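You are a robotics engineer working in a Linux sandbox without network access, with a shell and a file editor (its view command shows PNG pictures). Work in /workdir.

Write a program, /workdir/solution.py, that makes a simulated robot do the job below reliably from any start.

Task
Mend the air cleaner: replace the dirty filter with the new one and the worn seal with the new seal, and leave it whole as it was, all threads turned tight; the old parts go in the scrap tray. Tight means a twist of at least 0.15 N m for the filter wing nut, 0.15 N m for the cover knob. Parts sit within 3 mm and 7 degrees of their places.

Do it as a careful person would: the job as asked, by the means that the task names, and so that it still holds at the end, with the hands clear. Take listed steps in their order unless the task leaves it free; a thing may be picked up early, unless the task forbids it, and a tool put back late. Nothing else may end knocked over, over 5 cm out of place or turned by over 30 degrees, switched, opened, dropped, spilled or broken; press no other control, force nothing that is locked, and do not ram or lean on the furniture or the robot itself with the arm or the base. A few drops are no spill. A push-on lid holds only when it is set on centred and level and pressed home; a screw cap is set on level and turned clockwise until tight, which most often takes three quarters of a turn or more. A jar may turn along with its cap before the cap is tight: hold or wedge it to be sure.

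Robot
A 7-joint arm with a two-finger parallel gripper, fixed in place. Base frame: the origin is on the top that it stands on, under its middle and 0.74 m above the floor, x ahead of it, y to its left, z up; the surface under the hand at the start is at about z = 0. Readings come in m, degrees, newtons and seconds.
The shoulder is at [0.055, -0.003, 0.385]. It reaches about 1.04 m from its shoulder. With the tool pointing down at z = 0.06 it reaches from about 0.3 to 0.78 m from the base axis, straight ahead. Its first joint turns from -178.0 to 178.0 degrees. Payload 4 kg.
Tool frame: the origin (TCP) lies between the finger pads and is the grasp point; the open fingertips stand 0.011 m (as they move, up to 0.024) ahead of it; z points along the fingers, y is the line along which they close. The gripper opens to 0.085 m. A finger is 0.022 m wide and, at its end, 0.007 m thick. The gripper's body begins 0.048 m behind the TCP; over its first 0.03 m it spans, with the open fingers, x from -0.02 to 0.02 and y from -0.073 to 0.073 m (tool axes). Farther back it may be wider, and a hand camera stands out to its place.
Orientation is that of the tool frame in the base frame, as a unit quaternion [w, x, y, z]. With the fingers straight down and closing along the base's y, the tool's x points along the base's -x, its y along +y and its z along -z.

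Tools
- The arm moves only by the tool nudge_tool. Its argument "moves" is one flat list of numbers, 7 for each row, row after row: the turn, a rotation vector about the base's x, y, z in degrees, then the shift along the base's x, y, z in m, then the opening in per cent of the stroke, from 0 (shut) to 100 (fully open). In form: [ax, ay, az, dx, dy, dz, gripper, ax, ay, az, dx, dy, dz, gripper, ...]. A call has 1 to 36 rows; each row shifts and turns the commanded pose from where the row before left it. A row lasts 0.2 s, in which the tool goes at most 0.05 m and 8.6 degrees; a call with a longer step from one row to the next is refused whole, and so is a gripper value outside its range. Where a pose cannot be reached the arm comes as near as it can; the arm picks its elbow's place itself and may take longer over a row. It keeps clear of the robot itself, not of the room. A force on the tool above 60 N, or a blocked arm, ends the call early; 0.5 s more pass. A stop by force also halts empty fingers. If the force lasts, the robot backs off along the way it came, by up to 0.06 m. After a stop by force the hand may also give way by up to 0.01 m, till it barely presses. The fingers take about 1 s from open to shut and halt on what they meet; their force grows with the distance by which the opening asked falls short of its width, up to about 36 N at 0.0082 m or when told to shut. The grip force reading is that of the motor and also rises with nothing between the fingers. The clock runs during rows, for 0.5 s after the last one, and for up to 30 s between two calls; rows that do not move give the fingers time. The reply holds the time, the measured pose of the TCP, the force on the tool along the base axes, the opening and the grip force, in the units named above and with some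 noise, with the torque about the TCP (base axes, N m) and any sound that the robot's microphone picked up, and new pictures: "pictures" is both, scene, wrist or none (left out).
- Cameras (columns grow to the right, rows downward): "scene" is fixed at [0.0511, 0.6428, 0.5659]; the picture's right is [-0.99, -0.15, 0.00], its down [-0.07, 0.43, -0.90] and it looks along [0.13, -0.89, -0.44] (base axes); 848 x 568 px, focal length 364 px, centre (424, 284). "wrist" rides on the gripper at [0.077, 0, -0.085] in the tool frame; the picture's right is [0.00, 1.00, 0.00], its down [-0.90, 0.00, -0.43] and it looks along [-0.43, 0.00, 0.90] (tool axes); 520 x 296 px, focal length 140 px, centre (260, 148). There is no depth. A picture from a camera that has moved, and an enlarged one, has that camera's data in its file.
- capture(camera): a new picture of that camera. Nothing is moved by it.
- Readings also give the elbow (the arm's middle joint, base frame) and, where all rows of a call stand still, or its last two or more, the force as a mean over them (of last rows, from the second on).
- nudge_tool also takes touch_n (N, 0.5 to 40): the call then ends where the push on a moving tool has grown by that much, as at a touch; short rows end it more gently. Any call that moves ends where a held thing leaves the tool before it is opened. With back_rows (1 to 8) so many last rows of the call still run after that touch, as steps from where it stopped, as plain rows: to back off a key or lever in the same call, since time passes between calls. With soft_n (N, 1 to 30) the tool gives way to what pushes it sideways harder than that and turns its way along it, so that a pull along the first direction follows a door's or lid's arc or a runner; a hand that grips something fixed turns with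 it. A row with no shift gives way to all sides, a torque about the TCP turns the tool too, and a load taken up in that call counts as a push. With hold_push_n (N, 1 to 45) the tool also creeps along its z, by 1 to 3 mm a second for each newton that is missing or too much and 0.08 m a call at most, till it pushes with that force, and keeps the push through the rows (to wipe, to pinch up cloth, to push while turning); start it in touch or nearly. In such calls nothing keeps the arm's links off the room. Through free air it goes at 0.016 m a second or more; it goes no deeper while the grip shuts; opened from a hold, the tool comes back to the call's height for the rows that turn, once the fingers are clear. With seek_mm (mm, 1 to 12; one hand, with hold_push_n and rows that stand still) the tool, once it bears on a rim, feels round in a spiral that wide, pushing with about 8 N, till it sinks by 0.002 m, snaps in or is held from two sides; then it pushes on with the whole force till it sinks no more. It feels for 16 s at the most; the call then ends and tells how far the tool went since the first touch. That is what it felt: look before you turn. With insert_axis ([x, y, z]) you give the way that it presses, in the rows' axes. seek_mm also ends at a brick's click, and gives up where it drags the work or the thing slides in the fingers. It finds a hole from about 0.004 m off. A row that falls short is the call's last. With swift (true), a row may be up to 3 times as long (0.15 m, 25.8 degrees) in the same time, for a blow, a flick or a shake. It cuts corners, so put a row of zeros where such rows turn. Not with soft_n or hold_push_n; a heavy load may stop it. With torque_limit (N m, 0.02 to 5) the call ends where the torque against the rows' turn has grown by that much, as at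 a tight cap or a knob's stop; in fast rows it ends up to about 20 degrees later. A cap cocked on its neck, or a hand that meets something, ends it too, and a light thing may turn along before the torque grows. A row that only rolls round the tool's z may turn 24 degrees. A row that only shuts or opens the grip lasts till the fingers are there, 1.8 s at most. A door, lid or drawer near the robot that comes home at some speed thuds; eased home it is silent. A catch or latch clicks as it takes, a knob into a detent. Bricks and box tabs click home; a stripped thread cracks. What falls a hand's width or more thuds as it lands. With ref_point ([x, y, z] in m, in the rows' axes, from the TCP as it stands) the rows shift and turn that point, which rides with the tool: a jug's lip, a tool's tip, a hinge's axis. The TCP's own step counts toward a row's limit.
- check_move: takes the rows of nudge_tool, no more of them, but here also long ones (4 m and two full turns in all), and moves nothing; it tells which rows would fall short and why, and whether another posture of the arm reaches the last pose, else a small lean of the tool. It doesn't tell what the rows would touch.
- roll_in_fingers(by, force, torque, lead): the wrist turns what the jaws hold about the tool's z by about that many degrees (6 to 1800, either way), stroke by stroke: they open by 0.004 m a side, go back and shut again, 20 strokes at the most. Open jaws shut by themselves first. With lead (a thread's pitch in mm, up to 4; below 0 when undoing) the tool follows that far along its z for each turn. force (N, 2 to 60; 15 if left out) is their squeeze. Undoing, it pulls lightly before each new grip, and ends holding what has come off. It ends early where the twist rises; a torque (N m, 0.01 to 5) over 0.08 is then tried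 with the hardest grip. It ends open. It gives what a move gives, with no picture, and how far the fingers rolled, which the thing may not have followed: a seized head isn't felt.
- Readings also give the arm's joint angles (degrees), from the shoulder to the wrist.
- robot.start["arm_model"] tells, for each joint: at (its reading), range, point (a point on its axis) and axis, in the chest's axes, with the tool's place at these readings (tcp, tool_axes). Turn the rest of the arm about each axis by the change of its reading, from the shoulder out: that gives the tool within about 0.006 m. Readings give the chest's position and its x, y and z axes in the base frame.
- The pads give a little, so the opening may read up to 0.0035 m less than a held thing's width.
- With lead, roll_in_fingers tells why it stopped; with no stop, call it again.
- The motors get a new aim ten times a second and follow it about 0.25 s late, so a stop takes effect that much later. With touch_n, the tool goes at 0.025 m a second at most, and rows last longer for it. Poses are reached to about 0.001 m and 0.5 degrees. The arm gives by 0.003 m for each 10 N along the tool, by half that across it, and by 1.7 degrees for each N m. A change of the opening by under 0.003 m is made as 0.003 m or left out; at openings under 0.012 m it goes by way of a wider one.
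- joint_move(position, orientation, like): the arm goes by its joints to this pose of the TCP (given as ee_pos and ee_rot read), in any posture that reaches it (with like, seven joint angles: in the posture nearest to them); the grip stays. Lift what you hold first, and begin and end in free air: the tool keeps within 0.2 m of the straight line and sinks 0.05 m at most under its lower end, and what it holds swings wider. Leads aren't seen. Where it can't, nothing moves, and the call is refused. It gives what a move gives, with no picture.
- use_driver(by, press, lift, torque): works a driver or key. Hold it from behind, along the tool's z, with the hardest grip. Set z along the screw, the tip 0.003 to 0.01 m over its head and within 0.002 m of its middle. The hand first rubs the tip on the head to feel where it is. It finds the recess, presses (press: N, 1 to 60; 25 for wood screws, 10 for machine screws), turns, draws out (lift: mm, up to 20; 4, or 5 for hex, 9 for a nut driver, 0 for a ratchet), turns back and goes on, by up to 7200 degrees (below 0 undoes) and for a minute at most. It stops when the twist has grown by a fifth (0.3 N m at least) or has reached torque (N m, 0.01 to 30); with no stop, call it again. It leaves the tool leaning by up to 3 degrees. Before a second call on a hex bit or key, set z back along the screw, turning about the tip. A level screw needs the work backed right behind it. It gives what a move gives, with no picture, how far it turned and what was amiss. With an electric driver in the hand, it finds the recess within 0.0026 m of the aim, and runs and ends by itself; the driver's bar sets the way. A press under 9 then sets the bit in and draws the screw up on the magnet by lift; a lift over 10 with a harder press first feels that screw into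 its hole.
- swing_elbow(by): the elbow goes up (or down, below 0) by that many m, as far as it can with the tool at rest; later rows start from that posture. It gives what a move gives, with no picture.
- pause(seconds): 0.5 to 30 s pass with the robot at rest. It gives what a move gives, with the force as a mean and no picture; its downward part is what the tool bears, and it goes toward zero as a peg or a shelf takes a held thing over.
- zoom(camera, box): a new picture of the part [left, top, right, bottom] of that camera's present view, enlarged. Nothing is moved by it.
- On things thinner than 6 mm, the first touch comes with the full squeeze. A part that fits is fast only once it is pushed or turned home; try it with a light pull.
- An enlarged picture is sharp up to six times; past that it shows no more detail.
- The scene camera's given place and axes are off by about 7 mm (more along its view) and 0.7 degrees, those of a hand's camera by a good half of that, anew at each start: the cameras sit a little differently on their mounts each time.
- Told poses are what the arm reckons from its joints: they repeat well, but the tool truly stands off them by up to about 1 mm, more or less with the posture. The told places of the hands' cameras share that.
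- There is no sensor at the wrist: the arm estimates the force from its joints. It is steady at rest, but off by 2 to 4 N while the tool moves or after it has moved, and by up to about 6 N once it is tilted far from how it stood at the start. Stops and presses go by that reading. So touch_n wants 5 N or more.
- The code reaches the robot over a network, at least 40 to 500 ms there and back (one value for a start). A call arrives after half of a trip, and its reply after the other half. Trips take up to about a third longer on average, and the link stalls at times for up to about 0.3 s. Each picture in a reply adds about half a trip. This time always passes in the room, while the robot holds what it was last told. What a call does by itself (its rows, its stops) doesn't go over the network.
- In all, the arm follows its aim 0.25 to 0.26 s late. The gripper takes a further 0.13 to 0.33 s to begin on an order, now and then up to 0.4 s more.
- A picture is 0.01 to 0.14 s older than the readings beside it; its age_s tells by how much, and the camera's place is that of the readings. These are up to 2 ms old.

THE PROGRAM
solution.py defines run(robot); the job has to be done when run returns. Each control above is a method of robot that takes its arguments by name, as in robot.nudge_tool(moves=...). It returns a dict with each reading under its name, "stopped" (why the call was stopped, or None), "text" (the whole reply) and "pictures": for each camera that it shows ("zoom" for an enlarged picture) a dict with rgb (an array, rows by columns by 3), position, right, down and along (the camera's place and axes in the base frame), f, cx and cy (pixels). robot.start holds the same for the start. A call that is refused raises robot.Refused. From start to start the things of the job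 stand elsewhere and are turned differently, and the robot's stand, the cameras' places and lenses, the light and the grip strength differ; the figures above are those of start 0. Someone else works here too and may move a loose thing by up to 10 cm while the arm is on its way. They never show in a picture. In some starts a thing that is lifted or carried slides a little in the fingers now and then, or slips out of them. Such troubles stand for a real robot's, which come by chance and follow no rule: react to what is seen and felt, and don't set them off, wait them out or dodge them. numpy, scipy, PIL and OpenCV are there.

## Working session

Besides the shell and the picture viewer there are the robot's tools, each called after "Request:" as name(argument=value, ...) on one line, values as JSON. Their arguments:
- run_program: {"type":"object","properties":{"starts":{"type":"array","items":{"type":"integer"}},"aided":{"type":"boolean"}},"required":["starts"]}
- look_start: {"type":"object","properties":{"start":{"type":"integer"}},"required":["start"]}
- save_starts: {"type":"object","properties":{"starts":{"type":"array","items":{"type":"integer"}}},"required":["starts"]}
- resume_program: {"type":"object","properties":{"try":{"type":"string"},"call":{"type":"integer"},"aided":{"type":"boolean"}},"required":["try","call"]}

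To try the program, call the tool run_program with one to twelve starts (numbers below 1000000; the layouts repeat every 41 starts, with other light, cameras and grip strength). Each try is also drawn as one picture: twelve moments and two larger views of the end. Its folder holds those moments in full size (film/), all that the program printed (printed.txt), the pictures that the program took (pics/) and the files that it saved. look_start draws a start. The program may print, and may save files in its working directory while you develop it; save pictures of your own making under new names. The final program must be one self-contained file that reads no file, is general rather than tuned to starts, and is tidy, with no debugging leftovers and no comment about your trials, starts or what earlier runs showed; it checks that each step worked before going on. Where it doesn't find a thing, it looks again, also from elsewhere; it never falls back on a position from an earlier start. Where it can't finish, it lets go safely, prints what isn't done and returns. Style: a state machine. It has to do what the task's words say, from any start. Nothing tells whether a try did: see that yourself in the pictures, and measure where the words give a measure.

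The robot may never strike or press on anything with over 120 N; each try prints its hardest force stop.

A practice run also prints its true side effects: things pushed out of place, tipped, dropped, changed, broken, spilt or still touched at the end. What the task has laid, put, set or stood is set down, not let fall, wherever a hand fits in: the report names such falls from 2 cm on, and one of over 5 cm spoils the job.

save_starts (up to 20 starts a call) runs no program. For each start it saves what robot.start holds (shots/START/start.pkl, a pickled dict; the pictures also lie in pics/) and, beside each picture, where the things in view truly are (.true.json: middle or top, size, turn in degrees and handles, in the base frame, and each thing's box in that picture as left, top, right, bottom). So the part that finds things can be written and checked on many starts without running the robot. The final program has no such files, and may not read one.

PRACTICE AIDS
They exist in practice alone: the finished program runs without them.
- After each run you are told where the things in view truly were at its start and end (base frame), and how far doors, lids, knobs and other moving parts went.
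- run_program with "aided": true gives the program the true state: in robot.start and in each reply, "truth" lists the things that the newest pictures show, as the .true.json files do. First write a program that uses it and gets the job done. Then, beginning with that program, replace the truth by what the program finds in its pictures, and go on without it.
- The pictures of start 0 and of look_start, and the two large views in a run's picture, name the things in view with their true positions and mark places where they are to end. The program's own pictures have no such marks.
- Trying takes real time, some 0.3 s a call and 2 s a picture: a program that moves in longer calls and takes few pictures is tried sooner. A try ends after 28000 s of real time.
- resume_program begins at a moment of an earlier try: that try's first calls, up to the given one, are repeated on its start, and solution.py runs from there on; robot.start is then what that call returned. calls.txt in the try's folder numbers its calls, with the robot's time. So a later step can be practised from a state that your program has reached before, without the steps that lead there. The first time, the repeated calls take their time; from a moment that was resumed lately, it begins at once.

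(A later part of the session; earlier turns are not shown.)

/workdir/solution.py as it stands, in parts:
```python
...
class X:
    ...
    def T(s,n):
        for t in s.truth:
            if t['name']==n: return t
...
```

View /workdir/view/b.png

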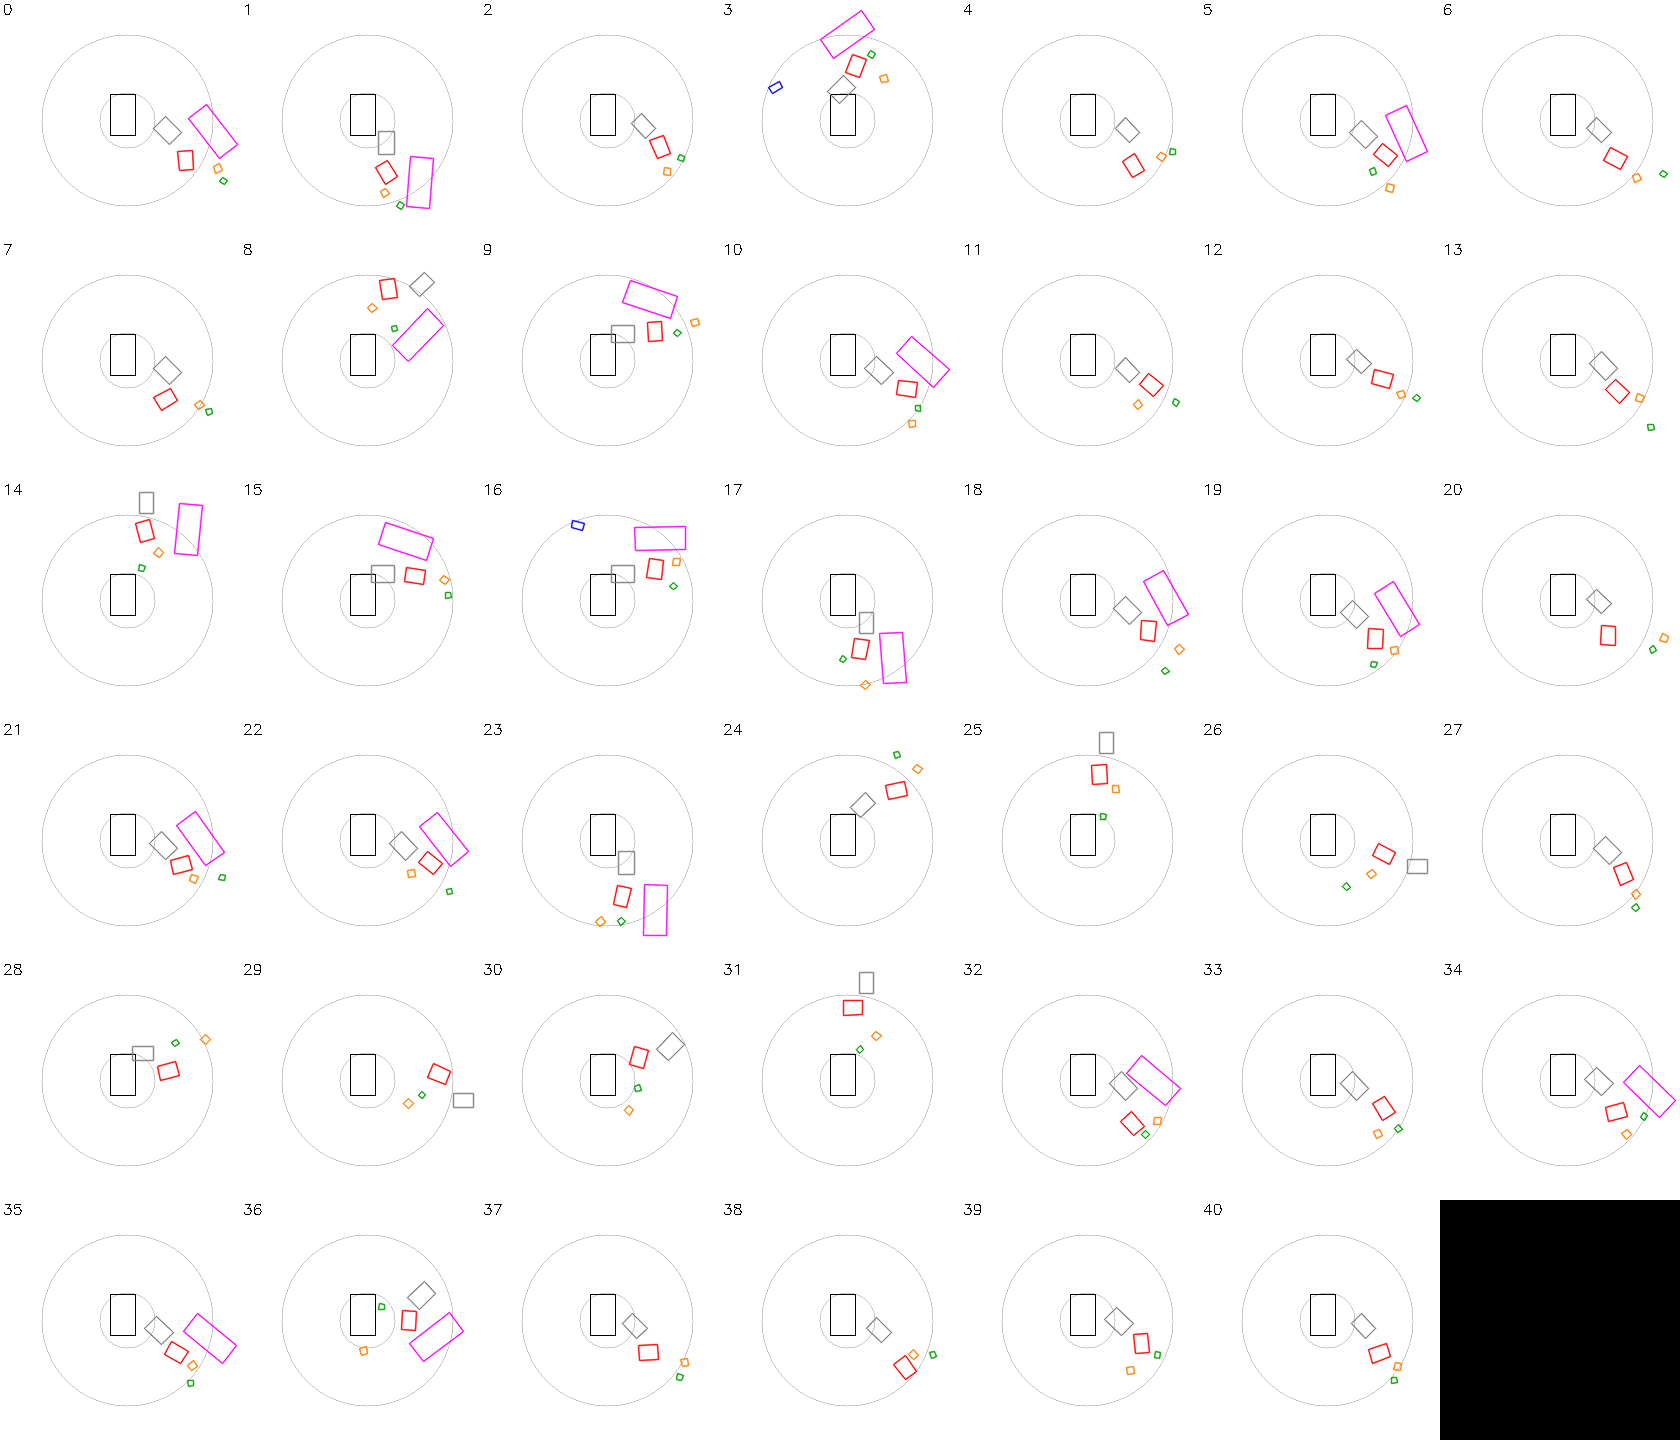

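```bash
mkdir -p /workdir/src && cd /workdir && cat > dev/exp1.py <<'E'
import numpy as np, math, time, pickle
from scipy.spatial.transform import Rotation
np.set_printoptions(precision=4,suppress=True,linewidth=200)
SHOULDER=np.array([0.06,0,0.385]); UPPER,FORE,HAND=0.4208,0.3143,0.3095
def rz(a): return Rotation.from_euler('z',a,degrees=True).as_matrix()
def ry(a): return Rotation.from_euler('y',a,degrees=True).as_matrix()
def frame(yaw,lean=0): return rz(yaw)@ry(-lean)@np.diag([1.,-1,-1])
def polar(az,r,z): return np.array([0.06+r*math.cos(math.radians(az)),r*math.sin(math.radians(az)),z])
def azim(p): return math.degrees(math.atan2(p[1],p[0]-0.06))
def ik(p,R):
    w=p-HAND*R[:,2]-SHOULDER; rho=math.hypot(w[0],w[1]); d=np.linalg.norm(w)
    j4=math.acos(np.clip((d*d-UPPER**2-FORE**2)/(2*UPPER*FORE),-1,1))
    j2=math.atan2(rho,w[2])-math.atan2(FORE*math.sin(j4),UPPER+FORE*math.cos(j4))
    j1=math.degrees(math.atan2(w[1],w[0])); j2,j4=math.degrees(j2),math.degrees(j4)
    a,b,c=Rotation.from_matrix((rz(j1)@ry(j2+j4)).T@R@rz(180)).as_euler('ZYZ',degrees=True)
    return [j1,j2,0,j4,-a,b,-c]
class A:
    def __init__(s,r): s.r=r; s.last=r.start; s.g=100
    @property
    def p(s): return np.array(s.last['ee_pos'])
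    @property
    def R(s):
        w,x,y,z=s.last['ee_rot']; return Rotation.from_quat([x,y,z,w]).as_matrix()
    def go(s,p,R,step=0.04,astep=8,still=0,**k):
        d=p-s.p; rv=Rotation.from_matrix(R@s.R.T).as_rotvec(degrees=True)
        n=max(1,int(np.ceil(max(np.linalg.norm(d)/step,np.linalg.norm(rv)/astep))))
        rows=[[*(rv/n),*(d/n),s.g]]*n+[[0]*6+[s.g]]*still
        s.last=s.r.nudge_tool(moves=[float(v) for row in rows for v in row],**k)
        print('go t%.1f err'%s.last['time'],(s.p-p)*1000,Rotation.from_matrix(s.R@R.T).as_rotvec(degrees=True).round(2),s.last['joint angles'],s.last['stopped'],[k for k in s.last if 'reach' in k])
        return s.last
    def jm(s,p,R):
        q=Rotation.from_matrix(R).as_quat(); like=ik(p,R)
        s.last=s.r.joint_move(position=[float(v) for v in p],orientation=[float(v) for v in (q[3],*q[:3])],like=[float(v) for v in like])
        print('jm t%.1f err'%s.last['time'],(s.p-p)*1000,np.round(like),s.last['joint angles'])
    def zoom(s,X,half):
        R=s.R; d=X-(s.p+R@[0.077,0,-0.085]); z=d@R@[-.43,0,.903]
        u=260+139.6*(d@R[:,1])/z; v=148+139.6*(d@R@[-.903,0,-.43])/z; h=half*139.6/z
        return s.r.zoom(camera='wrist',box=[int(max(0,u-h*520/296)),int(max(0,v-h)),int(min(520,u+h*520/296)),int(min(296,v+h))])['pictures']['zoom']
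def run(robot):
    t0=time.time(); a=A(robot)
    c=np.array([t for t in robot.start['truth'] if t['name']=='cover knob'][0]['centre']); az=azim(c); rc=math.hypot(c[0]-0.06,c[1])
    out=dict(c=c,survey=[],cal=[],start=robot.start['pictures'],truth=list(robot.start['truth']))
    p=a.p; p[2]=0.42; a.go(p,a.R)
    sg=1 if azim(p)>az else -1
    first=True
    for d,r,lean in ((45*sg,0.40,25),(0,0.36,20),(-45*sg,0.40,25),(0,0.60,30)):
        if first: a.jm(polar(az+d,r,0.42),frame(az+d,lean)); first=False; rep=robot.capture(camera='wrist')
        else: rep=a.go(polar(az+d,r,0.42),frame(az+d,lean),still=1,pictures='both' if d==-45*sg else 'wrist')
        out['survey'].append(rep['pictures']); out['truth']+=rep.get('truth',[])
    for yaw,z,off in ((0,0.28,0),(-90,0.28,0),(-90,0.18,0),(0,0.18,0),(90,0.18,0),(90,0.28,0)):
        p=np.array([c[0],c[1],z]); a.go(p,frame(az+yaw),still=1)
        out['cal'].append((a.last['ee_pos'],a.last['ee_rot'],a.zoom(np.array([c[0],c[1],0.10]),0.075)))
    for k in range(3): a.go(p,frame(az+90))
    for k in range(3):
        p=p-[0,0,0.01]; a.go(p,frame(az+90),step=0.004,touch_n=5)
    pickle.dump(out,open('data.pkl','wb'))
    print('real',t0,time.time()-t0)
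E
cp dev/exp1.py solution.py
```

```text
(no output)
```

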